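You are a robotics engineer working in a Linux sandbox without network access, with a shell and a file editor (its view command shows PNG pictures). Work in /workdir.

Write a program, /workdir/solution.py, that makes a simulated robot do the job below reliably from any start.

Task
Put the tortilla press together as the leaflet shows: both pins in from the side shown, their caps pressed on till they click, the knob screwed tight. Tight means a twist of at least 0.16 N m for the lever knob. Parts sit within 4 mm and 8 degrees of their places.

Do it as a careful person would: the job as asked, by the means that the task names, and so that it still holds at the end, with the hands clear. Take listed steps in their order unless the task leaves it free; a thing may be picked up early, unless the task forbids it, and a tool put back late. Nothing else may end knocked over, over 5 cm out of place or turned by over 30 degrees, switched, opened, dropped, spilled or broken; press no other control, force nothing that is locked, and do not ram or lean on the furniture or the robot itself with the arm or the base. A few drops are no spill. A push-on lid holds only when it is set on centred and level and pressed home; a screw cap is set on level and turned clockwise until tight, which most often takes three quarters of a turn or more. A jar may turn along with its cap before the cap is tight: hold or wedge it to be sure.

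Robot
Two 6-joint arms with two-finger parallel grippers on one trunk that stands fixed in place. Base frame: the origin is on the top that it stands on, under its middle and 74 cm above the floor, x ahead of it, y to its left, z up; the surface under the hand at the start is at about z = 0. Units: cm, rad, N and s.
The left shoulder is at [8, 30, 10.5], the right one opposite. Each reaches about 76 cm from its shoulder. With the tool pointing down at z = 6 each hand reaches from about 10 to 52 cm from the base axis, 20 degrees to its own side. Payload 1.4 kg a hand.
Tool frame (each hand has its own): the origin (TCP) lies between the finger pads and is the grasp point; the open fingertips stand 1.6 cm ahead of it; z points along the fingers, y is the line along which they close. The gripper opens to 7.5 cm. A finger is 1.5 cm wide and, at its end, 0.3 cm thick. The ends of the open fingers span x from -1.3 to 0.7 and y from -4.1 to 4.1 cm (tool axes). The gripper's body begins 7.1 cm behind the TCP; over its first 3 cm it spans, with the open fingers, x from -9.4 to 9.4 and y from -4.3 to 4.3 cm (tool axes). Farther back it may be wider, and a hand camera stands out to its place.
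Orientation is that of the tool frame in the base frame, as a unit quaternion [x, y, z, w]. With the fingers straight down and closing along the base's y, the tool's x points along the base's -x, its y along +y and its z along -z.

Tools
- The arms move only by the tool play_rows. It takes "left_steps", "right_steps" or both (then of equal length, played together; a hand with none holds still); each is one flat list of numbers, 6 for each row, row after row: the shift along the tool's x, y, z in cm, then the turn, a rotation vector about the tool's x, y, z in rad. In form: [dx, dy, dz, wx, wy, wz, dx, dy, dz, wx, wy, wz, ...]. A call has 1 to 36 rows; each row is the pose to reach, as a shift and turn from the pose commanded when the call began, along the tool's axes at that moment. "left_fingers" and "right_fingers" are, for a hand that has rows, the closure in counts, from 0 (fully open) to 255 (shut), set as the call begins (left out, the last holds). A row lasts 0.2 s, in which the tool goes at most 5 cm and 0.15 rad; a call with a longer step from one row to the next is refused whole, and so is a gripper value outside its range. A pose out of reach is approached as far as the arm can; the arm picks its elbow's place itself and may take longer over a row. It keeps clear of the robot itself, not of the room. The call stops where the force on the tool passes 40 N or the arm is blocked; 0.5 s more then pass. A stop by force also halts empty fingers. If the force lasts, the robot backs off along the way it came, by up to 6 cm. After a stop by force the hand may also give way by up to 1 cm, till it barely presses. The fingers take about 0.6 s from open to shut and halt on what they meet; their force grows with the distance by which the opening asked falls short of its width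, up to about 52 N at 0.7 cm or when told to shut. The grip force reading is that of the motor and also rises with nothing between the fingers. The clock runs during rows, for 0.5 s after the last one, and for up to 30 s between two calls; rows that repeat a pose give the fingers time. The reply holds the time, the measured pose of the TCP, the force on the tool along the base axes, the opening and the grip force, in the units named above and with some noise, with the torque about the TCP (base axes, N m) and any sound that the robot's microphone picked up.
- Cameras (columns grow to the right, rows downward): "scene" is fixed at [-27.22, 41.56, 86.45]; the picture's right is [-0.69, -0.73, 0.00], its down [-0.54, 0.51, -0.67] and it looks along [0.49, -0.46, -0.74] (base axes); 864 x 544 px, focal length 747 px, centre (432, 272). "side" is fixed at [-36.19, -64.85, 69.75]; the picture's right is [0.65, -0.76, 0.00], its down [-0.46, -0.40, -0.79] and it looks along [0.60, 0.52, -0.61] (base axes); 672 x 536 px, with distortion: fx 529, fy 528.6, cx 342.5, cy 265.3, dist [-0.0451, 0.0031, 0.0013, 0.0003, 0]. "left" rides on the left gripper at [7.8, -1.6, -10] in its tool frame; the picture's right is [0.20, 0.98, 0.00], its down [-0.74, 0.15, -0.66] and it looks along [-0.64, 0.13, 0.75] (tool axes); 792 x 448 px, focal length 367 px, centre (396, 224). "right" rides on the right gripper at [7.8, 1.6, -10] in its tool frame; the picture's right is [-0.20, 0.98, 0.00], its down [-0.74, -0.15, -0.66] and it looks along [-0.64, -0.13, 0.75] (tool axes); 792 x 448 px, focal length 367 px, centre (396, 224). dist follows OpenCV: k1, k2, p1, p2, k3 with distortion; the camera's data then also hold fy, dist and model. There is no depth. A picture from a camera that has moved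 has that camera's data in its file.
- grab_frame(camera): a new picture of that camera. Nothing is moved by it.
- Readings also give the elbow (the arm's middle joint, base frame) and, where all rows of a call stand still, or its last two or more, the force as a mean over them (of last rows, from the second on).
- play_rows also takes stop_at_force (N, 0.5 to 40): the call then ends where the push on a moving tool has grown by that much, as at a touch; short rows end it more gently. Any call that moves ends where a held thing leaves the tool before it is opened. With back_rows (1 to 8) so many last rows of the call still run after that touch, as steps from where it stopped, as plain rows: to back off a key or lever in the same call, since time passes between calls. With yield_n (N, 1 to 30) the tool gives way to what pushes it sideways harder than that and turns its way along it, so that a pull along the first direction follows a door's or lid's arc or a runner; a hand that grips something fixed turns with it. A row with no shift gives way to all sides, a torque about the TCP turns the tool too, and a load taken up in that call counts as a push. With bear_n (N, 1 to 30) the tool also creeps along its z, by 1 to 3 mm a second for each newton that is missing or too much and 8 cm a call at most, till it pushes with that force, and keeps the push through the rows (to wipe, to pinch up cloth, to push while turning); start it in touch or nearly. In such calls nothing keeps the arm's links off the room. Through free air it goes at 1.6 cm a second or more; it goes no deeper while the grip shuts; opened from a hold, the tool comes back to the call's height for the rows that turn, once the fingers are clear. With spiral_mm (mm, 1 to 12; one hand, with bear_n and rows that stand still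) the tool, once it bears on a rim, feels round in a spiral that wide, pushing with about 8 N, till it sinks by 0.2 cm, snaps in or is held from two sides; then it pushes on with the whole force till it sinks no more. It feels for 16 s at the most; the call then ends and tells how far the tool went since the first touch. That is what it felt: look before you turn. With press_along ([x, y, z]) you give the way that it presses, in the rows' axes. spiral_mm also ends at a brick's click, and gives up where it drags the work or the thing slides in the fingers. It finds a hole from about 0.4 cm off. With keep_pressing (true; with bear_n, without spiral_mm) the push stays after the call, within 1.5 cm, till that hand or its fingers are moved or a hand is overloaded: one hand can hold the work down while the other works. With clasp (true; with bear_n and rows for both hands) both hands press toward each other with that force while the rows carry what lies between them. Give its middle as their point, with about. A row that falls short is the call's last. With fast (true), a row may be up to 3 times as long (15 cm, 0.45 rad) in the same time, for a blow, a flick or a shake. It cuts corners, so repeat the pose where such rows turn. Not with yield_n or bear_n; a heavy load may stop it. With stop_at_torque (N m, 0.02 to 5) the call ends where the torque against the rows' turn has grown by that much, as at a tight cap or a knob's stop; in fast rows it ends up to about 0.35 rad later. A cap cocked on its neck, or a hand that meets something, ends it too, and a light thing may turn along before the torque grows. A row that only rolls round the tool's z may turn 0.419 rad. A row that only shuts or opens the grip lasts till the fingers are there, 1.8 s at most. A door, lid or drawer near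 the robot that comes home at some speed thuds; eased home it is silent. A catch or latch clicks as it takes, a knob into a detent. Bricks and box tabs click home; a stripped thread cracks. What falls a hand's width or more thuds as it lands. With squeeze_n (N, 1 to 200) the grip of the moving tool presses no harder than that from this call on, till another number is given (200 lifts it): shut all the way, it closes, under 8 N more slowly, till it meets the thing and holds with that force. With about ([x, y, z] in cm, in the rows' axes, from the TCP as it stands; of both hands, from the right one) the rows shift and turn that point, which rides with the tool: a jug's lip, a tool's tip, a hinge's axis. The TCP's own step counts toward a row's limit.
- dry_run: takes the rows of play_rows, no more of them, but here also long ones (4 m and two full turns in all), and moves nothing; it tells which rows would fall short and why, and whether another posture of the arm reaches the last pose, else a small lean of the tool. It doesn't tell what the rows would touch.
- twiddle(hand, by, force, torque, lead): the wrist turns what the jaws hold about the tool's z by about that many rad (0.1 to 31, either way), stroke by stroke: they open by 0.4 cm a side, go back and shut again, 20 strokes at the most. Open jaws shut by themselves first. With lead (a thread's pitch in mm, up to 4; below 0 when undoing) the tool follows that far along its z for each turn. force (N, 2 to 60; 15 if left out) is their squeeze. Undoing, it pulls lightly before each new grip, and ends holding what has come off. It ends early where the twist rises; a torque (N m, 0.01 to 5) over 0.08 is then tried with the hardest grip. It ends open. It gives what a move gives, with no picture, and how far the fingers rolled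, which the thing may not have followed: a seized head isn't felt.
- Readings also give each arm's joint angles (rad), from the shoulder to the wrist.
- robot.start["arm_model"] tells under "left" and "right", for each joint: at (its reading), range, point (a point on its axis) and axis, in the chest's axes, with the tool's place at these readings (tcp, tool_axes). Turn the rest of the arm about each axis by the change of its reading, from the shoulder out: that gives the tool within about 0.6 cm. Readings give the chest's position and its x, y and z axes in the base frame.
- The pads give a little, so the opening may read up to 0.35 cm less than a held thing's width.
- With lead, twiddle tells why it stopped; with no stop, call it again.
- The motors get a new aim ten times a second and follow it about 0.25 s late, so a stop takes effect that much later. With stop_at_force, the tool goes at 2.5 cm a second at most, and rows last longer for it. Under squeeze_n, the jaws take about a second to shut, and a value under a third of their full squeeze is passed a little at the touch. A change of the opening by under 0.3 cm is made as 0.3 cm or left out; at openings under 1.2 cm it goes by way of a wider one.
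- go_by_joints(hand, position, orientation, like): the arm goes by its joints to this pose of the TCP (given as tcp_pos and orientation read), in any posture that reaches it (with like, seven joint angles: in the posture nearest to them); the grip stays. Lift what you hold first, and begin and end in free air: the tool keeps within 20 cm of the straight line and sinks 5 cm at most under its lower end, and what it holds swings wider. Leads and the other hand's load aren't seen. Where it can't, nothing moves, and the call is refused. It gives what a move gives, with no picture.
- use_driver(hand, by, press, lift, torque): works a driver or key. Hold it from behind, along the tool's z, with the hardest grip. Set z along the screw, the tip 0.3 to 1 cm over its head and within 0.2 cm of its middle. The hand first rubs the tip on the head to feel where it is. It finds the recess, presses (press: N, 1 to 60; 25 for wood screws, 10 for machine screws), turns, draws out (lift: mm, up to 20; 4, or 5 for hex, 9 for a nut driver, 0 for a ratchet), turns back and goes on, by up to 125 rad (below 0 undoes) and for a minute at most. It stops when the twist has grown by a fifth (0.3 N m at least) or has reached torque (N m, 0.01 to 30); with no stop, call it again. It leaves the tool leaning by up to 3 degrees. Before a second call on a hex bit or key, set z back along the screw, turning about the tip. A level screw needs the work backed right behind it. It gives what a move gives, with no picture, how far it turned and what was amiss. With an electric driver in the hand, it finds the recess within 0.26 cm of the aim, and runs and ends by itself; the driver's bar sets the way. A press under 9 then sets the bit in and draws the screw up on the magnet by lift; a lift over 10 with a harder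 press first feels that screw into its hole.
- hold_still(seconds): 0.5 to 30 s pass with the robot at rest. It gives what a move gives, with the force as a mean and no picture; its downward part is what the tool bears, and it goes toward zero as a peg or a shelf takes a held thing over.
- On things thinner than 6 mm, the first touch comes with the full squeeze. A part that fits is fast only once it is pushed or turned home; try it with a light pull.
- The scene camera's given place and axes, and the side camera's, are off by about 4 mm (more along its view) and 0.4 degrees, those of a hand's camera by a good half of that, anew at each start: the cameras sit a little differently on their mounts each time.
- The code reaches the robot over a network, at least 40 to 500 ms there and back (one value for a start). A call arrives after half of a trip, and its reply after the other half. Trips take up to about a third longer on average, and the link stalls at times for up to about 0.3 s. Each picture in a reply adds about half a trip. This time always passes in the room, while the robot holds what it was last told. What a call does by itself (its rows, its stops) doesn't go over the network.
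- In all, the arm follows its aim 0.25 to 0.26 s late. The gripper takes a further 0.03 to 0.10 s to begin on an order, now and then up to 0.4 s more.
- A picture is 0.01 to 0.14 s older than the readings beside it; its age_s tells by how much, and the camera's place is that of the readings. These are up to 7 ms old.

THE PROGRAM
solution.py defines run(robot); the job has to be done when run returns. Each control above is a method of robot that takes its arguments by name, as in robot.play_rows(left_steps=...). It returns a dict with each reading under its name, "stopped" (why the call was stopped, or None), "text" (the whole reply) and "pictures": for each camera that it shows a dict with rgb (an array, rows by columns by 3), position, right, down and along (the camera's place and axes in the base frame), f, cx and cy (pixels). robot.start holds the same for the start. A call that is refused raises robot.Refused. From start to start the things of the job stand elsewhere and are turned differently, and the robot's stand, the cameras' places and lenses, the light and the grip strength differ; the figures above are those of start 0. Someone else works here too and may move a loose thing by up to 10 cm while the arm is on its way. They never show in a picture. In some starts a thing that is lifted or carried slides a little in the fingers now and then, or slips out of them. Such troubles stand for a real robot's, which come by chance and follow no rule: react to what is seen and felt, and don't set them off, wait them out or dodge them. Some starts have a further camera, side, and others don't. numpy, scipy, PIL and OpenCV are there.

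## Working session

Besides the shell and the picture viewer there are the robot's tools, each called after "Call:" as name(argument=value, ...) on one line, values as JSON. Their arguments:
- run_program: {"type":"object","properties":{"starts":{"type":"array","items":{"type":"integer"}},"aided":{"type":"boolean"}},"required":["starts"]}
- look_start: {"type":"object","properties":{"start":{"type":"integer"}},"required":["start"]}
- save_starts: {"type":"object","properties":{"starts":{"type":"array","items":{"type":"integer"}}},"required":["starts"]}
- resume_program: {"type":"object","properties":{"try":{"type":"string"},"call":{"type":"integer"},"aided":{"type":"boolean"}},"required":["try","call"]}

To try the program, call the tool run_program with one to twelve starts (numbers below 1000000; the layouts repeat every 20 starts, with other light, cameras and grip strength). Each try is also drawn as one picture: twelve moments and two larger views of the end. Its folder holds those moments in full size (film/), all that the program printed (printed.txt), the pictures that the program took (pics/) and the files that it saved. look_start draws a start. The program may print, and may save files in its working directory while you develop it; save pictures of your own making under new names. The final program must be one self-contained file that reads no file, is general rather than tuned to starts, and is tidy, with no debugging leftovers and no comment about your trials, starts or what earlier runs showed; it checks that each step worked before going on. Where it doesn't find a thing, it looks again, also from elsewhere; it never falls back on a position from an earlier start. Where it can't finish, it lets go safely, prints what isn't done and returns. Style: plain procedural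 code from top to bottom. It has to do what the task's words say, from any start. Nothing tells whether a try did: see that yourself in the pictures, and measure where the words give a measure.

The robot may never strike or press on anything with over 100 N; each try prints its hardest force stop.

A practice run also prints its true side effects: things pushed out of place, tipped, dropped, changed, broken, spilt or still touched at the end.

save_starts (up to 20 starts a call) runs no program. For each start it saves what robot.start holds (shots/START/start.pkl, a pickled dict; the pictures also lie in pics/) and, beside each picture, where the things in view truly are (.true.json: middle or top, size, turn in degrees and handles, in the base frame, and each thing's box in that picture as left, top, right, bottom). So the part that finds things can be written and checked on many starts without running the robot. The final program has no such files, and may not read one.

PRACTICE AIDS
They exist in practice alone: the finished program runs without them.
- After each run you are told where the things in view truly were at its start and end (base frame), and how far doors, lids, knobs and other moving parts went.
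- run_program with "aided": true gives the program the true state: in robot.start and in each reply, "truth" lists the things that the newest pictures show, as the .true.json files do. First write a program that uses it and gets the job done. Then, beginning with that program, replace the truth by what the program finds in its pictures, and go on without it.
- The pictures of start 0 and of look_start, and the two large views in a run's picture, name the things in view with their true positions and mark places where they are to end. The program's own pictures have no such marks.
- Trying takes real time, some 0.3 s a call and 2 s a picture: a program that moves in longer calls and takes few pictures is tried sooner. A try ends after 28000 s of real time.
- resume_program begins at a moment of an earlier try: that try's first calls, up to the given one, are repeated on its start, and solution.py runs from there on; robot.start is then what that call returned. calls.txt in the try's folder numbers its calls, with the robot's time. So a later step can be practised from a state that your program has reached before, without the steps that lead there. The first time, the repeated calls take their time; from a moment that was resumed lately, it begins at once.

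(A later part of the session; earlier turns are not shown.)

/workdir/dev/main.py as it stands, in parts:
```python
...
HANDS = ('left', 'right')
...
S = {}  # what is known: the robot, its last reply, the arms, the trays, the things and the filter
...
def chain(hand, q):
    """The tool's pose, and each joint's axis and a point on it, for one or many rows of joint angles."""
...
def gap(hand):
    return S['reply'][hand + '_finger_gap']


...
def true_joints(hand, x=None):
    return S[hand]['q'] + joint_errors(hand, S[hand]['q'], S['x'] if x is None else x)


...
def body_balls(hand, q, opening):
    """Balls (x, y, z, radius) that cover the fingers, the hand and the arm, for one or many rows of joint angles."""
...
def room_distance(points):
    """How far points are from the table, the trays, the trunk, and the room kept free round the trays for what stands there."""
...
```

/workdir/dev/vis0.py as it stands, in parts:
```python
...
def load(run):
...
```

View /workdir/runs/006_start19/film.png

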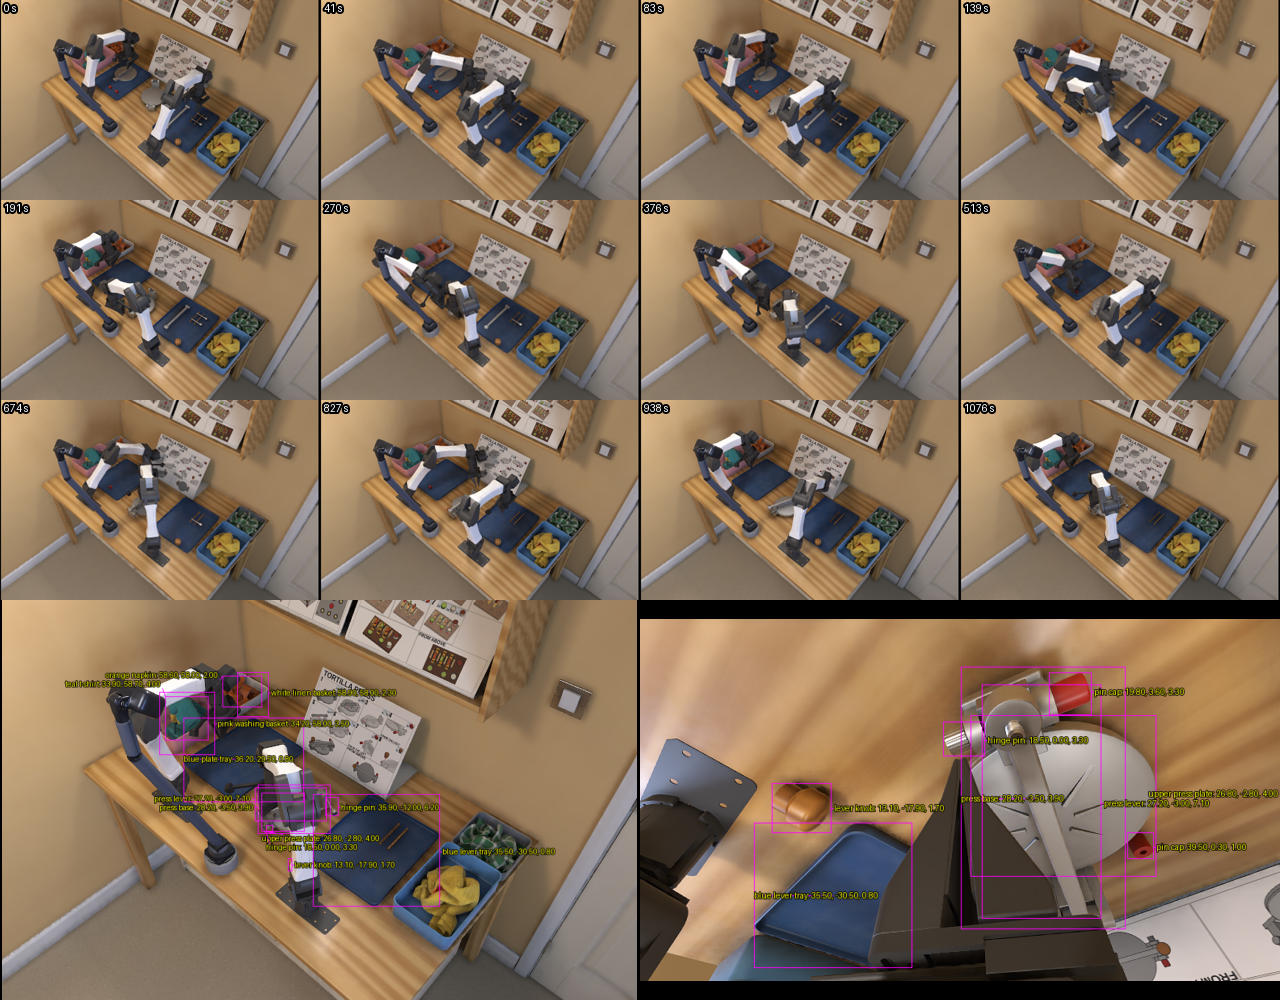

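```bash
cd /workdir; for s in 0 1 8; do echo == $s; grep -v settle runs/006_start$s/log.txt | grep -v "\['stops so far: [0-9]*'\]$" | grep -v fingers | cut -c1-230 | awk '/first pin/{f=1} f' | awk '!/would meet the other arm/ || c++<2'; done
```

```text
== 0
89 196s STAGE fit the first pin wall 477 cpu 44
94 203s  obs p30 r pin 1 0.33/0.51/0.48/0.47/0.51 new  sur 0 d 0.14 0.8 r 22 err[1.93 12.79 -0.02]
96 206s  obs p31 r pin 1 0.34/0.30  UNSEEN sur 2 d 0.30 0.6 r 16 err[1.93 12.79 -0.02]
99 210s  obs p32 r pin 1 0.36/0.51/0.48/0.50/0.51 new  sur 8 d 3.27 2.6 r 24 err[2.32 1.14 -0.03]
99 210s TROUBLE the pin had moved
101 213s  obs p33 r pin 1 0.36/0.37 LOOSE  sur 11 d 2.42 2.8 r 16 err[2.10 3.67 -0.00]
103 215s  obs p34 r pin 1 0.45/0.47   sur 13 d 0.43 1.2 r 13 err[1.91 3.93 0.00]
110 231s  grasp right pin 1 [0.21 0.18 0.10] [-0.78 -0.17 -0.10] gap 0.00 40.50
112 234s TROUBLE the grip on the pin failed
114 235s  obs p35 r pin 1 0.45/0.45   sur 2 d 0.21 0.3 r 15 err[1.84 3.93 0.03]
116 236s  obs p36 r pin 1 0.46/0.47   sur 2 d 0.23 0.6 r 13 err[1.67 3.95 0.04]
120 244s  grasp right pin 1 [0.00 -0.12 0.04] [0.20 0.67 0.15] gap 0.00 36.70
122 248s TROUBLE the grip on the pin failed
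123 249s STAGE end wall 605 cpu 49
== 1
76 173s STAGE fit the first pin wall 432 cpu 28
81 181s  obs p26 r pin 1 0.66/0.66/0.62/0.58/0.66 new  sur 0 d 0.09 0.2 r 20 err[1.01 -0.45 -0.04]
83 185s  obs p27 r pin 1 0.69/0.69   sur 1 d 0.18 1.2 r 19 err[0.98 -0.41 -0.03]
85 188s  obs p28 r pin 1 0.69/0.69   sur 0 d 0.06 0.3 r 17 err[0.95 -0.41 -0.03]
89 197s  grasp right pin 1 [-0.03 -0.02 -0.01] [0.02 1.06 0.04] gap 1.63 59.60
91 199s  obs p29 r pin 1 0.63/0.63   sur 1 d 0.11 1.2 r 16 err[0.93 -0.33 -0.07]
94 205s  obs p30 r base 0.57/0.57   sur 2 d 0.25 0.4 r 26 err[1.11 0.01 0.04] yaw -0.6
94 205s  obs p30 r pin 1 0.53/0.52   sur 0 d 0.01 0.0 r 16 err[0.99 0.01 0.26]
96 209s  obs p31 l base 0.56/0.57   sur 3 d 0.24 0.6 r 26 err[1.06 -0.07 0.04] yaw -0.5
96 209s  obs p31 l pin 1 0.50/0.49   sur 32 d 0.33 0.8 r 26 err[0.85 -0.08 0.15]
96 209s tip [0.04 -0.96 0.14]
98 214s  obs p32 l base 0.57/0.60   sur 1 d 0.30 0.4 r 33 err[0.99 -0.10 0.05] yaw -0.6
98 214s  obs p32 l pin 1 0.59/0.59   sur 0 d 0.02 0.1 r 28 err[0.85 -0.07 0.17]
98 214s tip [0.04 -0.95 0.16]
101 227s feel [0.00 0.00] [-0.14 0.82 -0.09]
102 232s push 0.50 [-0.16 2.18 -0.02] [0.81 -0.01 0.10]
103 236s push 0.50 [-0.16 3.48 -0.01] [0.64 0.02 0.18]
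104 238s   play ['right'] {} ['right hand out of reach, approached as far as the arm can: row 5 (row 5: the arm would meet the other arm; short by 0.3 cm and 0.017 rad)']
105 240s push 0.50 [-0.22 4.41 -0.05] [0.07 0.26 0.26]
106 240s   play ['right'] {} ['right hand out of reach, approached as far as the arm can: row 1 (row 1: the arm would meet the other arm; short by 0.3 cm and 0.0 rad)']
107 242s push 2.00 [-0.22 4.42 -0.05] [0.07 0.26 0.26]
109 244s push 3.50 [-0.22 4.43 -0.05] [0.07 0.26 0.26]
111 247s push 5.00 [-0.22 4.44 -0.04] [0.14 0.34 0.26]
113 249s push 6.50 [-0.21 4.44 -0.04] [0.14 0.34 0.26]
115 251s push 8.00 [-0.21 4.45 -0.03] [0.14 0.34 0.26]
117 252s  obs p33 l base 0.59/0.61   sur 1 d 0.03 0.1 r 33 err[0.99 -0.10 0.05] yaw -0.6
117 252s  obs p33 l pin 1 0.43/0.44   sur 1 d 0.10 0.1 r 25 err[0.84 -0.05 0.15]
117 252s in [-0.15 4.50 0.07]
125 276s home [0.10 0.16 0.19 0.01 -0.01 -0.00]
129 280s  obs p34 l base 0.66/0.68   sur 7 d 0.34 0.9 r 23 err[0.97 -0.09 0.05] yaw -0.6
129 280s  obs p34 l pin 1 0.48/0.49   sur 1 d 0.04 0.0 r 18 err[0.99 -0.02 0.19]
129 280s pin [0.02 6.70 -0.01]
130 283s STAGE fit the first cap wall 700 cpu 38
135 290s  obs p37 l cap 1 0.59/0.59/0.67/0.62/0.67 new  sur 2 d 0.20 1.8 r 21 err[0.81 0.24 -0.01]
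137 296s  obs p38 l cap 1 0.67/0.68   sur 2 d 0.17 1.3 r 17 err[0.85 0.28 -0.00]
139 299s  obs p39 l cap 1 0.66/0.65   sur 2 d 0.08 1.2 r 15 err[0.85 0.32 -0.00]
145 312s  grasp left cap 1 [-0.04 0.06 0.02] [-0.26 -1.69 0.21] gap 1.65 60.50
147 314s  obs p40 l cap 1 0.66/0.66   sur 1 d 0.07 1.7 r 14 err[1.01 0.35 0.02]
150 321s  obs p41 l base 0.62/0.62   sur 3 d 0.13 0.3 r 23 err[1.03 -0.09 0.04] yaw -0.7
150 321s  obs p41 l cap 1 0.57/0.57  UNSEEN sur 0 d 0.01 0.0 r 14 err[1.05 0.15 0.26]
152 326s  obs p42 r base 0.58/0.57   sur 7 d 0.51 0.6 r 25 err[0.99 -0.06 0.03] yaw -0.8
152 326s  obs p42 r pin 1 0.39/0.40   sur 0 d 0.03 0.1 r 20 err[1.01 0.04 0.15]
152 326s  obs p42 r cap 1 0.66/0.69   sur 7 d 0.23 1.2 r 22 err[1.10 -0.02 0.20]
152 326s cap [-0.09 0.68 -0.04 -0.02 -0.00 0.00]
154 330s  obs p43 r base 0.59/0.60   sur 2 d 0.17 0.1 r 28 err[1.00 -0.06 0.03] yaw -0.9
154 330s  obs p43 r pin 1 0.36/0.46 LOOSE  sur 1 d 0.24 3.2 r 21 err[0.59 0.06 0.15]
154 330s  obs p43 r cap 1 0.67/0.68   sur 0 d 0.02 0.0 r 23 err[1.07 -0.03 0.19]
154 330s cap [-0.11 0.67 -0.05 -0.02 -0.00 0.00]
158 344s home [-0.02 0.08 0.15 0.01 -0.00 0.00]
164 362s cap [-0.04 -0.92 0.07 0.00 -0.00 0.00]
165 363s press 3 [-0.12 -1.28 0.13 -0.01 0.00 -0.01] [-0.00 0.02 0.09 0.01 -0.00 0.00] [0.0, 3.4, -0.8] [0.0, -1.7, -0.3]
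166 364s press 6 [-0.21 -1.40 0.09 -0.01 0.01 -0.00] [-0.08 0.07 0.19 0.01 0.00 0.00] [-2.1, 10.4, -3.1] [2.9, -4.4, 0.5]
167 366s press 10 [-0.30 -1.54 0.13 -0.01 0.01 -0.00] [-0.07 0.14 0.26 0.01 -0.00 0.00] [-2.3, 12.1, -0.7] [5.6, -8.3, 0.6]
168 368s   play ['left', 'right'] {} ['heard: snap']
168 368s press 14 [-0.38 -1.75 0.22 -0.01 0.01 -0.01] [-0.03 0.19 0.34 0.02 -0.00 0.01] [-2.9, 17.4, 0.8] [-1.3, -14.2, -1.6]
169 369s press 18 [-0.45 -1.92 0.26 -0.02 0.02 -0.00] [-0.04 0.21 0.37 0.02 -0.00 0.01] [-1.4, 19.7, 2.5] [1.2, -18.2, -1.2]
170 371s press 22 [-0.49 -2.07 0.33 -0.02 0.02 -0.00] [-0.06 0.23 0.38 0.02 -0.00 0.01] [-3.3, 25.0, 2.5] [-0.5, -21.7, -0.4]
171 372s   play ['left', 'right'] {} ['stops so far: 1', 'stopped in row 4 (left hand): the arm was blocked; the commanded pose is now the measured one']
172 373s press 26 [-0.17 -0.74 0.18 0.03 0.00 -0.00] [0.04 -0.09 -0.09 -0.01 -0.00 0.00] [0.5, 3.5, 1.5] [0.8, -0.6, -0.3]
180 383s  obs p45 l base 0.62/0.66   sur 30 d 0.46 1.2 r 20 err[1.15 -0.39 0.04] yaw 0.9
180 383s  obs p45 l pin 1 0.42/0.53 LOOSE  sur 1 d 0.25 4.0 r 15 err[1.09 -0.65 0.18]
180 383s  obs p45 l cap 1 0.00/0.00  UNSEEN sur 0 d 0.00 0.0 r 13 err[0.91 -0.15 0.31]
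180 383s cap depth 0.86 [-0.00 6.50 0.02]
181 386s STAGE fit the lever wall 983 cpu 49
186 396s  obs p48 r lever 0.70/0.70/0.34/0.39/0.70 new  sur 5 d 0.25 1.1 r 26 err[0.80 0.15 -0.03] yaw -0.6
188 402s  obs p49 r lever 0.66/0.67   sur 3 d 0.16 0.7 r 17 err[0.75 0.18 -0.03] yaw -0.4
190 404s  obs p50 r lever 0.64/0.64   sur 3 d 0.14 0.2 r 15 err[0.71 0.10 -0.04] yaw -0.5
194 413s  grasp right lever [0.23 0.16 -0.01] [-0.22 -0.09 -0.41] gap 1.35 60.00
196 415s  obs p51 r lever 0.65/0.65   sur 2 d 0.24 0.6 r 14 err[0.94 -0.00 -0.12] yaw -0.7
199 422s  obs p52 r lever 0.49/0.49   sur 1 d 0.03 0.2 r 14 err[1.05 -0.03 -0.04] yaw -1.3
199 422s  obs p52 r base 0.45/0.51 LOOSE  sur 1 d 0.69 4.0 r 20 err[0.83 -0.87 0.05] yaw 4.8
201 427s  obs p53 l base 0.57/0.59 LOOSE  sur 5 d 1.30 5.5 r 26 err[1.10 0.12 0.00] yaw -0.6
201 427s  obs p53 l lever 0.69/0.70   sur 4 d 0.23 0.6 r 23 err[1.18 0.17 0.05] yaw -1.5
206 446s  obs p54 l base 0.63/0.63   sur 1 d 0.20 0.2 r 27 err[1.12 0.01 -0.04] yaw -0.6
206 446s  obs p54 l lever 0.59/0.59   sur 3 d 0.13 0.5 r 23 err[1.13 0.13 0.00] yaw -0.5
212 463s  obs p55 l base 0.64/0.63   sur 0 d 0.02 0.1 r 27 err[1.10 0.06 -0.03] yaw -0.7
212 463s  obs p55 l lever 0.59/0.60   sur 6 d 0.18 0.3 r 24 err[1.11 0.06 -0.01] yaw -1.5
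212 463s knuckle [-0.22 0.25 1.95]
219 482s  obs p56 l base 0.61/0.62   sur 1 d 0.03 0.1 r 27 err[1.08 0.04 -0.03] yaw -0.7
219 482s  obs p56 l lever 0.58/0.59   sur 3 d 0.13 0.4 r 24 err[1.09 0.10 0.08] yaw -0.7
219 482s knuckle [-0.14 0.24 1.89]
226 502s  obs p57 l base 0.64/0.64   sur 0 d 0.01 0.0 r 27 err[1.07 0.04 -0.03] yaw -0.6
226 502s  obs p57 l lever 0.59/0.60   sur 0 d 0.03 0.1 r 24 err[1.12 0.09 0.03] yaw -1.5
226 502s knuckle [-0.41 -0.02 1.20]
234 525s  obs p58 l base 0.63/0.63   sur 3 d 0.18 0.3 r 25 err[1.16 0.05 -0.02] yaw -0.7
234 525s  obs p58 l lever 0.72/0.72   sur 1 d 0.20 0.4 r 22 err[1.35 0.17 0.25] yaw -1.8
234 525s seated [0.11 -0.11 0.17]
235 528s STAGE fit the second pin wall 1237 cpu 68
240 538s  obs p61 r pin 2 0.63/0.65/0.63/0.65/0.65 new  sur 3 d 1.87 0.4 r 20 err[-3.18 3.35 -0.01]
242 543s  obs p62 r pin 2 0.40/0.41   sur 3 d 0.40 0.9 r 19 err[-3.40 3.42 -0.02]
244 546s  obs p63 r pin 2 0.40/0.40   sur 1 d 0.10 0.7 r 17 err[-3.46 3.43 -0.01]
249 557s  grasp right pin 2 [0.07 0.06 0.02] [-0.08 0.93 0.00] gap 0.55 59.50
251 560s TROUBLE the grip on the pin failed
253 562s  obs p64 r pin 2 0.41/0.41   sur 0 d 0.06 0.2 r 19 err[-3.50 3.32 -0.01]
255 564s  obs p65 r pin 2 0.39/0.39   sur 2 d 0.09 0.3 r 17 err[-3.54 3.36 -0.01]
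259 573s  grasp right pin 2 [0.08 0.06 0.01] [-0.03 1.46 0.07] gap 0.55 60.50
261 576s TROUBLE the grip on the pin failed
263 578s  obs p66 r pin 2 0.41/0.41   sur 1 d 0.08 0.1 r 19 err[-3.56 3.38 -0.01]
265 580s  obs p67 r pin 2 0.39/0.39   sur 1 d 0.07 0.2 r 17 err[-3.60 3.40 -0.00]
269 589s  grasp right pin 2 [0.05 0.04 0.01] [-0.11 1.60 0.06] gap 0.54 59.70
271 592s TROUBLE the grip on the pin failed
272 593s STAGE end wall 1294 cpu 76
== 8
95 213s STAGE fit the first pin wall 485 cpu 33
100 222s  obs p29 r pin 1 0.66/0.67/0.66/0.43/0.67 new  sur 2 d 0.38 0.6 r 22 err[-1.28 -2.06 -0.05]
102 226s  obs p30 r pin 1 0.73/0.73   sur 1 d 0.20 0.9 r 20 err[-1.37 -2.05 -0.06]
104 229s  obs p31 r pin 1 0.72/0.72   sur 1 d 0.05 0.3 r 17 err[-1.38 -2.02 -0.06]
110 243s  grasp right pin 1 [-0.02 0.04 -0.08] [0.01 1.00 -0.08] gap 1.64 50.40
112 245s  obs p32 r pin 1 0.64/0.64   sur 2 d 0.14 1.1 r 16 err[-1.41 -1.99 -0.13]
117 257s  obs p33 r base 0.60/0.60   sur 4 d 0.28 0.5 r 26 err[0.21 -0.63 0.02] yaw -2.4
117 257s  obs p33 r pin 1 0.50/0.52   sur 1 d 0.07 0.2 r 16 err[-0.14 -0.33 0.23]
119 261s  obs p34 l base 0.62/0.62   sur 3 d 0.33 0.7 r 25 err[0.14 -0.65 0.02] yaw -2.3
119 261s  obs p34 l pin 1 0.32/0.34  UNSEEN sur 10 d 0.25 0.4 r 25 err[-0.34 -0.41 0.24]
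119 261s tip [-0.26 -1.27 -0.06]
121 264s  obs p35 l base 0.68/0.68   sur 2 d 0.15 0.2 r 30 err[0.19 -0.70 0.01] yaw -2.4
121 264s  obs p35 l pin 1 0.41/0.51 LOOSE  sur 1 d 0.37 2.7 r 27 err[-0.16 -0.09 0.24]
121 264s tip [-0.23 -0.93 0.14]
127 285s feel [0.00 0.00] [-0.07 0.23 -0.19]
133 305s feel [0.00 0.13] [-0.02 0.95 0.11]
134 310s push 0.50 [0.00 2.33 0.15] [0.91 -0.27 0.29]
135 315s push 0.50 [-0.02 3.72 0.13] [0.81 -0.07 0.12]
136 319s   play ['right'] {} ['the right forearm leant on something, up to 5 N']
136 319s push 0.50 [-0.00 4.60 0.19] [0.14 -0.06 -0.12]
137 321s   play ['right'] {} ['right hand out of reach, approached as far as the arm can: row 2 (row 2: the arm would meet the other arm; short by 0.5 cm and 0.0 rad)', 'the right forearm leant on something, up to 6 N']
138 322s push 2.00 [-0.06 4.63 0.18] [0.14 -0.06 -0.04]
139 323s   play ['right'] {} ['right hand out of reach, approached as far as the arm can: row 1 (row 1: the arm would meet the other arm; short by 0.4 cm and 0.017 rad)']
140 324s push 3.50 [-0.06 4.64 0.18] [0.14 -0.06 -0.04]
142 326s push 5.00 [-0.06 4.64 0.18] [0.14 -0.06 -0.04]
144 329s push 6.50 [-0.06 4.64 0.18] [0.14 -0.06 -0.04]
146 331s push 8.00 [-0.06 4.65 0.18] [0.14 -0.06 -0.04]
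148 332s  obs p36 l base 0.60/0.61   sur 1 d 0.03 0.2 r 30 err[0.18 -0.71 0.01] yaw -2.4
148 332s  obs p36 l pin 1 0.45/0.45   sur 1 d 0.18 0.4 r 24 err[-0.00 -0.22 0.17]
148 332s in [-0.11 4.49 0.09]
154 343s TROUBLE the right hand was stopped on its way
157 349s  obs p37 r pin 1 0.39/0.47 LOOSE  sur 2 d 0.57 6.9 r 19 err[0.22 -0.50 0.22]
159 352s  obs p38 r pin 1 0.46/0.46   sur 1 d 0.06 0.2 r 17 err[0.16 -0.51 0.22]
163 360s  grasp right pin 1 [-0.05 -0.05 0.05] [-0.39 -0.13 -0.06] gap 1.64 50.40
165 362s  obs p39 r pin 1 0.27/0.33  UNSEEN sur 1 d 0.14 1.1 r 16 err[0.11 -0.34 1.03]
165 362s TROUBLE the right hand found no free way
165 362s TROUBLE the right hand found no free way
166 364s STAGE end wall 880 cpu 41
```

```bash
cd /workdir; export OMP_NUM_THREADS=1; cat > dev/t_clear.py <<'E'
import sys, pickle; sys.path.insert(0,'/workdir/dev')
from main import *
np.set_printoptions(precision=2, suppress=True, linewidth=200)
for f in sys.argv[1:]:
    S.clear(); S.update(pickle.load(open(f,'rb')))
    for lab, fn in (('true', true_joints), ('read', lambda h: S[h]['q'])):
        a, b = [body_balls(h, fn(h), gap(h)) for h in HANDS]
        D = norm(a[:,None,:3]-b[None,:,:3],axis=2)-a[:,None,3]-b[None,:,3]
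        i,j = np.unravel_index(D.argmin(), D.shape)
        print(f, lab, D.min().round(2), i, j, a[i], b[j])
    print(S['left']['q'], S['right']['q'])
E
python3 dev/t_clear.py runs/006_start8/st/036.pkl runs/006_start19/st/034.pkl runs/006_start19/st/074.pkl runs/006_start1/st/033.pkl; ls runs/006_start8/film runs/006_start8/pics | head -80; cat dev/sheet.py
```

```text
runs/006_start8/st/036.pkl true 1.27 17 17 [18.52  9.45 22.32  3.8 ] [17.52  0.78 20.8   3.8 ]
runs/006_start8/st/036.pkl read 0.96 5 10 [11.35  4.5  11.06  2.  ] [12.9  -0.15 11.82  2.  ]
[ 0.98 -0.39  2.55  0.53  1.03  1.46] [ 1.26  0.06  2.06  1.    1.6  -0.26]
runs/006_start19/st/034.pkl true 0.32 5 10 [14.49  4.48 12.08  2.  ] [15.12  0.23 11.68  2.  ]
runs/006_start19/st/034.pkl read 1.02 5 10 [14.34  5.08 11.82  2.  ] [14.58  0.06 11.95  2.  ]
[ 1.07 -0.51  2.53  0.52  1.46  1.26] [ 1.18  0.1   2.02  0.99  1.54 -0.48]
runs/006_start19/st/074.pkl true 1.8 14 17 [29.72  7.56 21.    4.8 ] [35.21 -0.97 23.25  3.8 ]
runs/006_start19/st/074.pkl read 1.77 17 17 [30.76  6.   28.96  3.8 ] [34.54 -0.68 23.58  3.8 ]
[ 0.77 -0.01  1.93  0.87  1.72  1.34] [ 0.8   0.29  1.76  0.88  1.94 -0.8 ]
runs/006_start1/st/033.pkl true -0.94 11 17 [14.24  9.62 19.16  2.  ] [18.06  7.29 21.04  3.8 ]
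runs/006_start1/st/033.pkl read -0.2 11 17 [14.14 10.44 18.7   2.  ] [17.94  6.96 20.89  3.8 ]
[ 1.36 -0.56  2.33  1.05  1.69  1.35] [ 1.26  0.29  1.81  1.06  1.54 -0.37]
runs/006_start8/film:
00_0s.png
01_16s.png
02_52s.png
03_72s.png
04_94s.png
05_115s.png
06_143s.png
07_187s.png
08_216s.png
09_254s.png
10_319s.png
11_364s.png

runs/006_start8/pics:
000_left.json
000_left.png
000_right.json
000_right.png
000_scene.json
000_scene.png
000_side.json
000_side.png
002_scene.json
002_scene.png
003_side.json
003_side.png
004_scene.json
004_scene.png
005_side.json
005_side.png
007_right.json
007_right.png
011_right.json
011_right.png
013_right.json
013_right.png
017_left.json
017_left.png
021_left.json
021_left.png
027_right.json
027_right.png
030_right.json
030_right.png
044_right.json
044_right.png
048_left.json
048_left.png
051_left.json
051_left.png
065_left.json
065_left.png
068_scene.json
068_scene.png
069_side.json
069_side.png
071_left.json
071_left.png
075_left.json
075_left.png
077_left.json
077_left.png
085_left.json
085_left.png
090_left.json
090_left.png
092_right.json
092_right.png
098_right.json
098_right.png
107_right.json
107_right.png
117_right.json
117_right.png
120_scene.json
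120_scene.png
121_side.json
121_side.png
123_right.json
import sys
from PIL import Image, ImageDraw
def sheet(files, out, cols=4, w=450, crop=None):
    ims=[Image.open(f).convert('RGB') for f in files]
    if crop: ims=[i.crop(crop) for i in ims]
    h=int(w*ims[0].size[1]/ims[0].size[0])
    W=Image.new('RGB',(cols*w,h*((len(ims)+cols-1)//cols)))
    for k,(im,f) in enumerate(zip(ims,files)):
        im=im.resize((w,h),Image.LANCZOS); ImageDraw.Draw(im).text((3,3),f.split('/')[-1],fill=(255,255,0))
        W.paste(im,((k%cols)*w,(k//cols)*h))
    W.save(out)
if __name__=='__main__':
    a=sys.argv[1:]; crop=None
    if ',' in a[2]: crop=tuple(map(int,a.pop(2).split(',')))
    sheet(a[2:],'/workdir/tmp/s.png',int(a[0]),int(a[1]),crop)
```

View /workdir/runs/006_start8/film/10_319s.png

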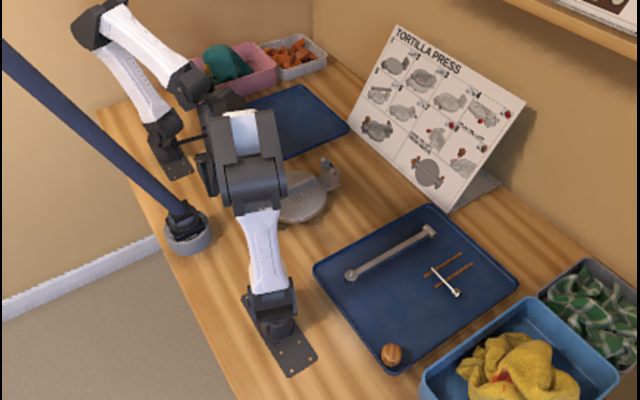

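```bash
cd /workdir; python3 dev/sheet.py 2 800 runs/006_start0/ov/030.jpg runs/006_start0/ov/032.jpg runs/006_start0/ov/034.jpg runs/006_start1/ov/061.jpg runs/006_start1/ov/062.jpg runs/006_start19/ov/029.jpg
```

```text
(no output)
```

View /workdir/tmp/s.png

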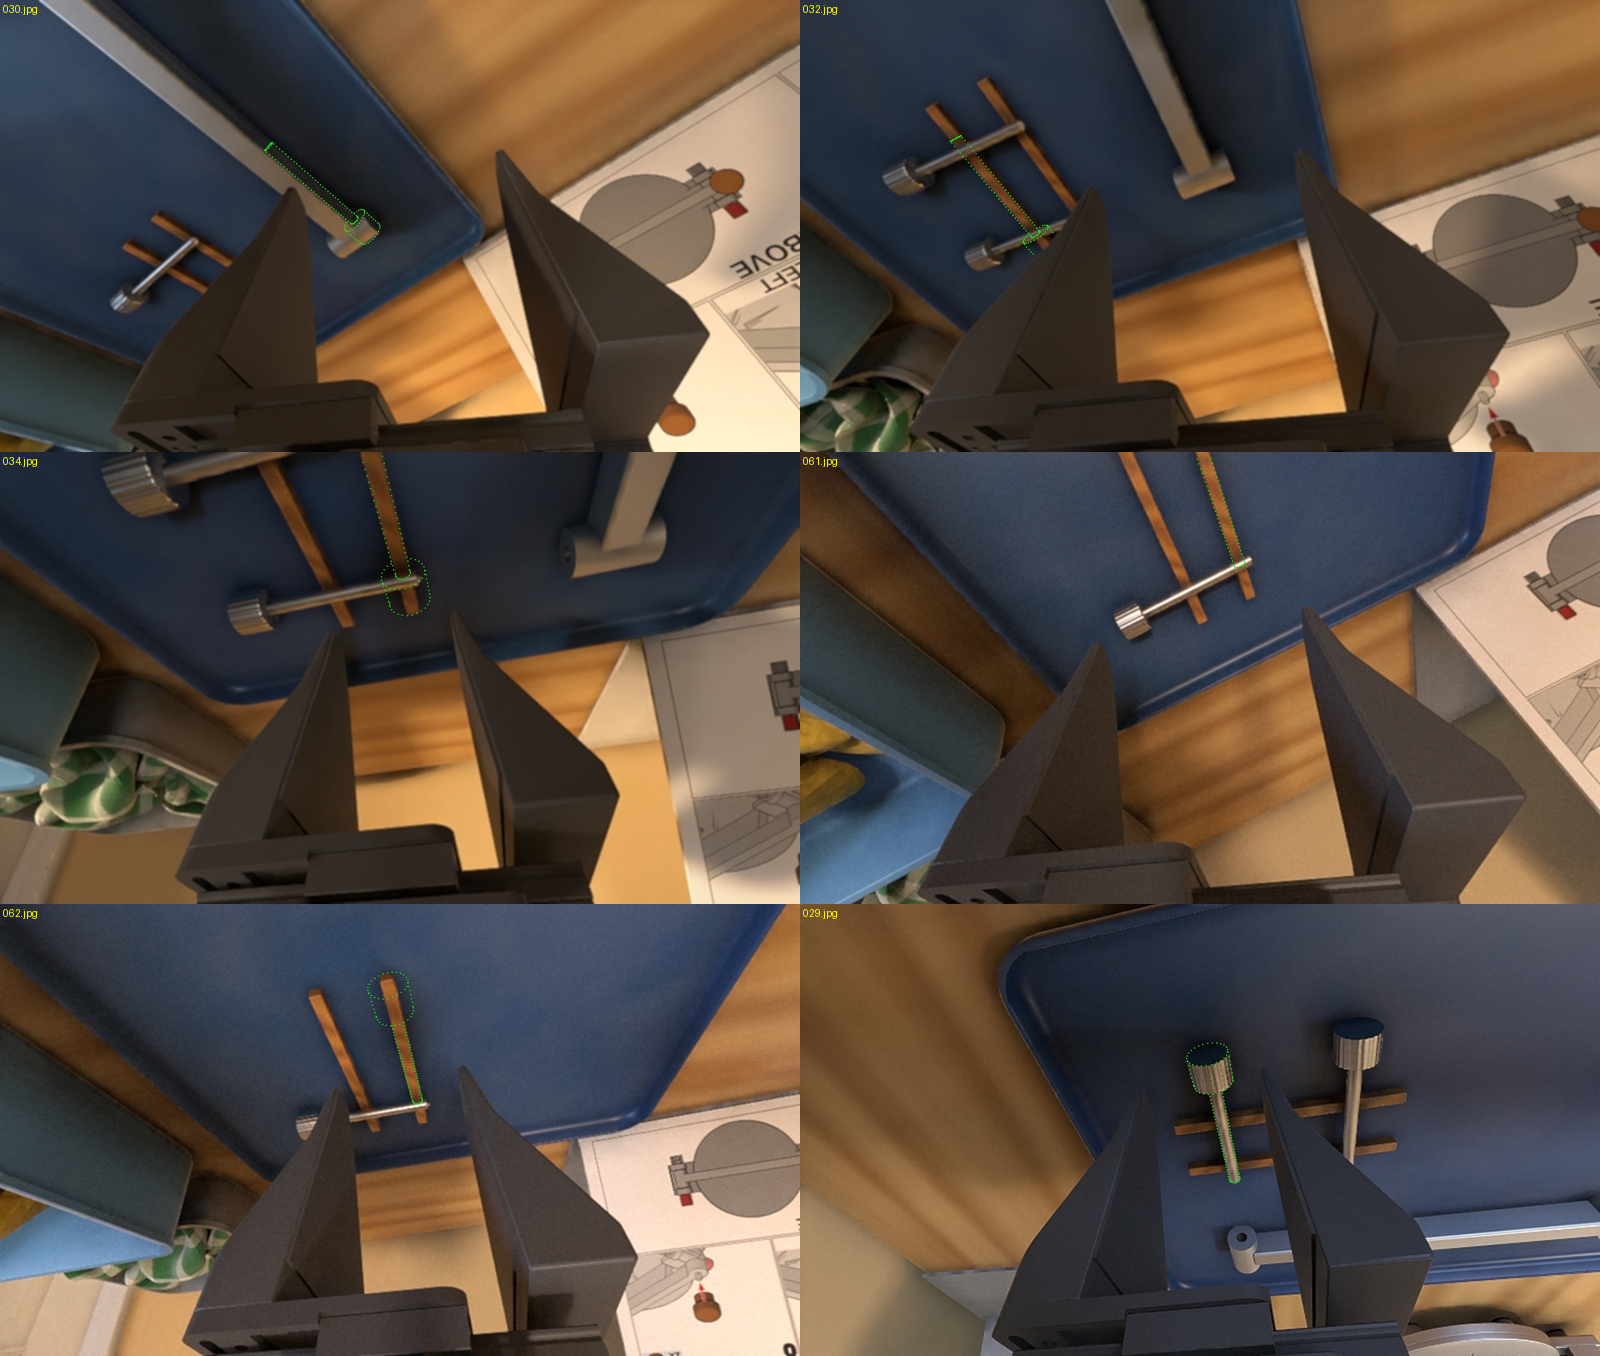

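```bash
cd /workdir; export OMP_NUM_THREADS=1; cat > dev/t_clear.py <<'E'
import sys, pickle; sys.path.insert(0,'/workdir/dev')
from main import *
np.set_printoptions(precision=1, suppress=True, linewidth=200)
for f in sys.argv[1:]:
    S.clear(); S.update(pickle.load(open(f,'rb')))
    a, b = [body_balls(h, true_joints(h), gap(h)) for h in HANDS]
    D = norm(a[:,None,:3]-b[None,:,:3],axis=2)-a[:,None,3]-b[None,:,3]
    print(f, [(int(k//D.shape[1]), int(k%D.shape[1]), round(float(D.ravel()[k]),1)) for k in np.argsort(D.ravel())[:12]])
    print(chain('left', true_joints('left'))[2], chain('right', true_joints('right'))[2])
    print((room_distance(b[:,:3])-b[:,3]))
E
python3 dev/t_clear.py runs/006_start8/st/036.pkl; python3 dev/sheet.py 2 800 runs/006_start8/ov/036.jpg runs/006_start8/pics/121_side.png  runs/006_start19/ov/074.jpg runs/006_start19/ov/050.jpg; grep -n "leant" -r runs/006_start*/log.txt | cut -c1-200
```

```text
runs/006_start8/st/036.pkl [(17, 17, 1.3), (5, 10, 1.5), (3, 10, 2.2), (14, 17, 2.3), (5, 14, 2.8), (7, 10, 2.9), (9, 10, 2.9), (7, 14, 3.3), (9, 14, 3.3), (1, 10, 3.5), (15, 17, 3.5), (9, 11, 3.8)]
[[ 6.  30.   6.4]
 [ 7.  28.3 10.5]
 [ 1.7 36.9 34.9]
 [14.2 16.6 26.5]
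 [17.9 10.7 21.9]
 [15.4 11.4 17.3]] [[  6.  -30.    6.4]
 [  6.7 -28.1  10.5]
 [  7.4 -26.4  36.8]
 [ 15.7  -4.   28.7]
 [ 17.   -0.5  21.1]
 [ 15.6  -4.3  17.7]]
[ 2.7  2.7  3.6  3.6  5.3  5.3  7.9  7.9  8.   8.   8.7  8.9 12.6 14.3  8.9 11.4 13.3 14.1  8.6 12.3 16.  19.8 22.3 22.6 23.  20.7 18.8 17.2 15.8 14.9 14.5 14.5 21.3  5.1  1. ]
runs/006_start8/log.txt:87:136 319s   play ['right'] {} ['the right forearm leant on something, up to 5 N']
runs/006_start8/log.txt:89:137 321s   play ['right'] {} ['right hand out of reach, approached as far as the arm can: row 2 (row 2: the arm would meet the other arm; short by 0.5 cm and 0.0 rad)', 'the
runs/006_start8/log.txt:103:153 342s   play ['right'] {'right_fingers': 255} ['the right forearm leant on something, up to 11 N', 'stopped in row 12 (right hand): the held thing left the tool; the com
```

View /workdir/tmp/s.png

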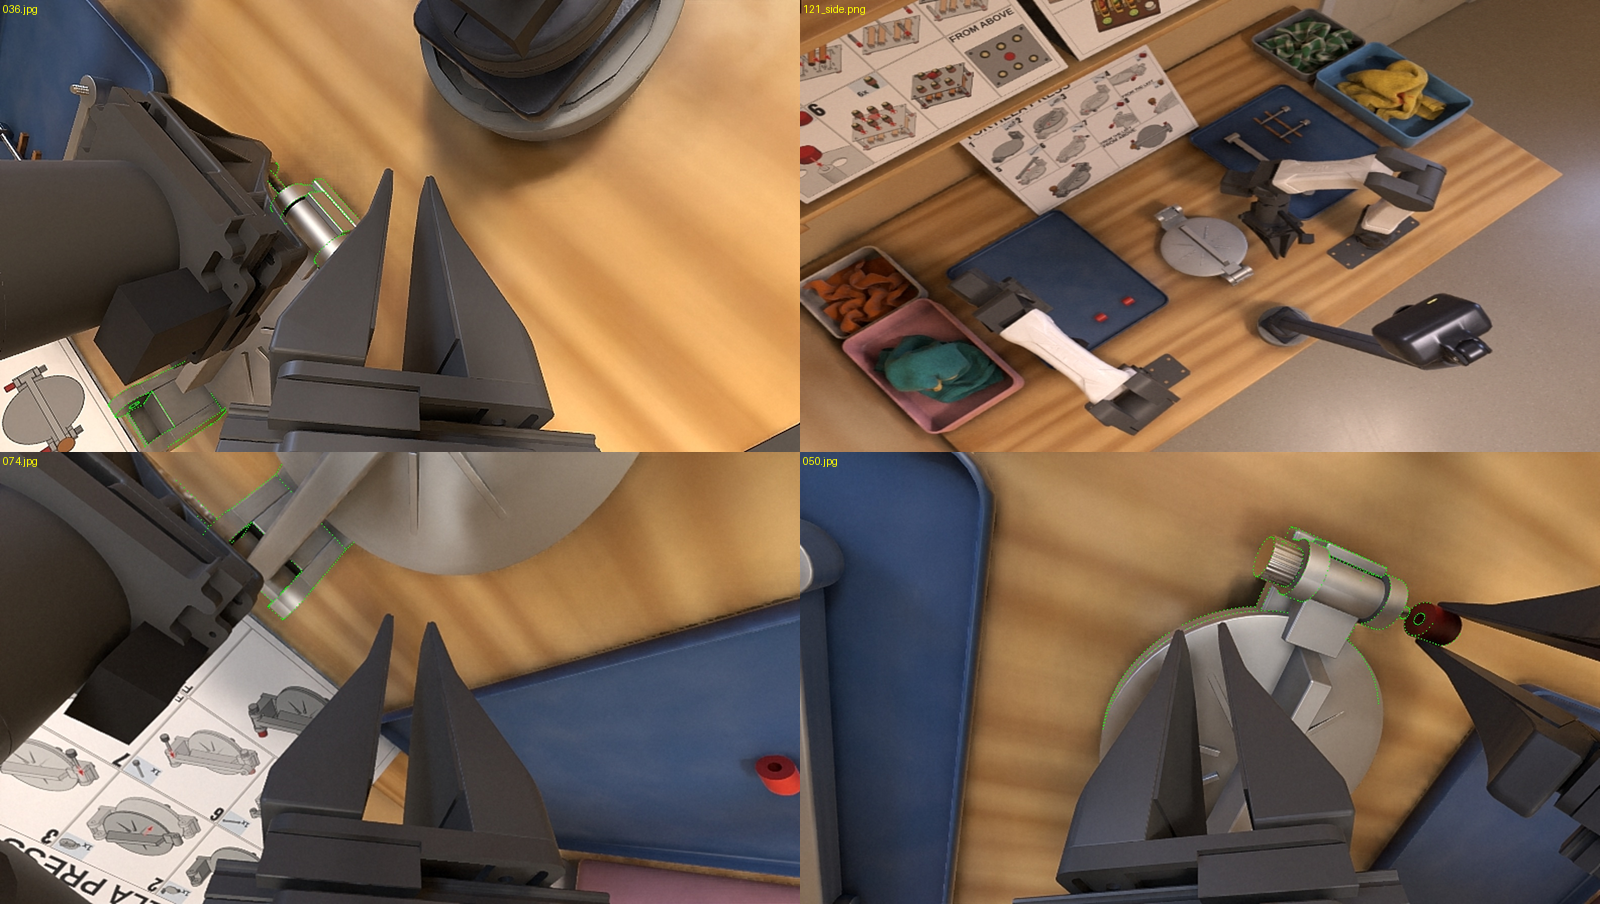

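```bash
cd /workdir; export OMP_NUM_THREADS=1; cat dev/t_find.py | head -40; cat dev/mock.py; cat runs/006_start0/pics/094_right.json; ls shots/0 shots/0/pics
```

```text
import pickle, json, time, types, sys
from main import *
np.set_printoptions(precision=1, suppress=True)
NAMES = {'base':'press base','plate':'upper press plate','lever':'press lever','pin':'hinge pin','cap':'pin cap','knob':'lever knob'}
def truepose(what, t):
    a = t['yaw']+{'pin':192,'cap':-262}.get(what,90); c = t['centre']
    return shift(c[0],c[1],c[2])@turn(z=a)@shift(*{'base':(-.1,0,-3.9),'plate':(1.475,0,-1.65),'lever':(11.3,0,-.52),'pin':(-3.34,0,0),'cap':(0,0,0),'knob':(0,0,-1.9)}[what])
if __name__=='__main__':
  for n in map(int, sys.argv[1:]):
    s = pickle.load(open(f'../shots/{n}/start.pkl','rb')); begin(types.SimpleNamespace(start=s)); th = {}
    for c in s['pictures']:
        for t in json.load(open(f'../shots/{n}/pics/000_{c}.true.json'))['things']: th[(t['name'],tuple(t['centre']))] = t
    tr = lambda name: [t for t in th.values() if t['name']==name]
    pic = prepare('scene', s['pictures']['scene']); out = [f'{n}', str(find_trays([pic]))]
    for h, nm in zip(HANDS, ('blue plate tray','blue lever tray')): t = tr(nm)[0]; out.append('%.1f/%.0f' % (norm(S['trays'][h][:2,3]-t['centre'][:2]), wrap(heading(S['trays'][h])-t['yaw']-90)))
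    L, R = S['trays']['left'][:2,3], S['trays']['right'][:2,3]
    for what, c, half in (('base',(L+R)/2-[3,0],(16,10)),('plate',L,(12,9)),('lever',R,(9,13)),('pin',R,(16,13)),('cap',L,(17,14)),('knob',R,(17,13))):
        t0 = time.time(); F = search(pic, what, c, half); o = f'| {what} {time.time()-t0:.1f}s'
        for sc, T in F[:3 if what=='pin' else 1 if what=='cap' else 2]:
            e = min((norm(apply(T,MIDDLE[what])-apply(truepose(what,t),MIDDLE[what])), abs(wrap(heading(T)-heading(truepose(what,t))))*(what not in('knob','cap'))) for t in tr(NAMES[what]))
            o += ' %.2f%s' % (sc, '+' if e[0]<2.5 and e[1]<10 else '-')
        out.append(o)
    print(*out)
"""Kinematic stand-in for the robot, to try the planners: perfect sight, no physics."""
import sys, pickle, json, types, time, traceback
import main as M
from main import *
from t_find import NAMES, truepose
np.set_printoptions(precision=1, suppress=True, linewidth=200)
def go(n, verbose):
    s = pickle.load(open(f'/workdir/shots/{n}/start.pkl','rb')); th = {}
    for c in s['pictures']:
        for t in json.load(open(f'/workdir/shots/{n}/pics/000_{c}.true.json'))['things']: th[(t['name'],tuple(t['centre']))] = t
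    true = {}
    for w in NAMES:
        for k, t in enumerate([t for t in th.values() if t['name']==NAMES[w]]): true[w+(f' {k+1}' if w in ('pin','cap') else '')] = truepose(w, t)
    st = dict({k: v for k, v in s.items() if k!='pictures'}, stopped=None, text=''); N = dict(pics=0, rows=0, calls=0); out = []
    class Refused(Exception): pass
    def play_rows(**k):
        N['calls'] += 1
        for h in HANDS:
            if h+'_steps' in k:
                R = np.array(k[h+'_steps']).reshape(-1,6); P = [np.eye(4)]+[moved(np.eye(4), r) for r in R]; N['rows'] += len(R)
                for a, b in zip(P, P[1:]): d = diff(a,b); assert norm(d[:3])<=5 and norm(d[3:])<=.15, d
                T = tool_reading(st,h) @ P[-1]; q, m = solve_arm(h, T, S[h]['q'])
                st[h+'_tcp_pos'] = T[:3,3]; st[h+'_orientation'] = Rotation.from_matrix(T[:3,:3]).as_quat(); st[h+'_joint angles'] = np.insert(q,2,0)
                if h+'_fingers' in k:
                    g = 7.5*(1-k[h+'_fingers']/255); near = [nm for nm in S['things'] if distance_to(MODELS[kind(nm)], apply(inv(place(nm))@T, [[0,0,.9]]))[0]<(.7 if nm=='base' else .1)]
                    st[h+'_finger_gap'] = max([g]+[WIDTH[kind(nm)]-.1 for nm in near[-1:]])
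        return dict(st)
    robot = types.SimpleNamespace(start=s, Refused=Refused, play_rows=play_rows, hold_still=lambda **k: dict(st), twiddle=lambda **k: dict(st))
    def snap(c):
        N['pics'] += 1
        if verbose and c in HANDS: C = tool_pose(c)@mount(c); print('   snap', c, 'eye-base', C[:3,3]-(place('base') if 'base' in S['things'] else true['base'])[:3,3], 'tcp', tool_pose(c)[:3,3], 'z', tool_pose(c)[:3,2], 'q', S[c]['q'])
        return dict(camera=c)
    def trays(p): S['trays'] = {h: shift(*t['centre'][:2])@turn(z=t['yaw']+90) for h, nm in zip(HANDS, ('blue plate tray','blue lever tray')) for t in th.values() if t['name']==nm}; return True
    def rec(pic, name, g): believe(name,'table',g,1,1); return True
    def obs(p, nm):
        if parent(nm)=='base' and nm in SEAT: believe(nm,'base',SEAT[nm],.1,1)
        return True
    def trace(w, *a):
        if w=='note' and a[0]=='TROUBLE' and verbose: traceback.print_exc(limit=6)
        if w=='stage' and verbose: print(a[0], N)
        if w=='grasp': out.append(a[1]+a[0][0])
    M.snap = snap; M.find_trays = trays; M.observe = obs; M.observe_fingers = lambda p: 0; M.guesses = lambda h, nm, last: [true[nm] if last is None else last]; M.recognise = rec; M.trace = trace
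    real = M.__dict__.setdefault('real_pushing', M.pushing)
    def push(hand, T, point, force):
        q = real(hand, T, point, force); m = np.minimum(q-S[hand]['range'][:,0], S[hand]['range'][:,1]-q)
        if norm(force)>25: out.append('[%s m%.2f d%.0f c%.1f]' % (hand[0], m.min(), norm(diff(T, chain(hand,q)[0])[:3]), between(*[body_balls(h,true_joints(h),gap(h)) for h in HANDS]).min()))
        return joints_at(hand, T)
    M.pushing = push
    t0 = time.time(); M.run(robot); print(n, N, 'cpu %.0f' % (time.time()-t0), 'base', place('base')[:2,3], ' '.join(out), flush=True)
if __name__=='__main__':
    for n in [a for a in sys.argv[1:] if a!='v']: go(int(n), 'v' in sys.argv)
shots/0:
pics
start.pkl

shots/0/pics:
000_left.json
000_left.png
000_left.true.json
000_right.json
000_right.png
000_right.true.json
000_scene.json
000_scene.png
000_scene.true.json
000_side.json
000_side.png
000_side.true.jsoncat: runs/006_start0/pics/094_right.json: No such file or directory
```

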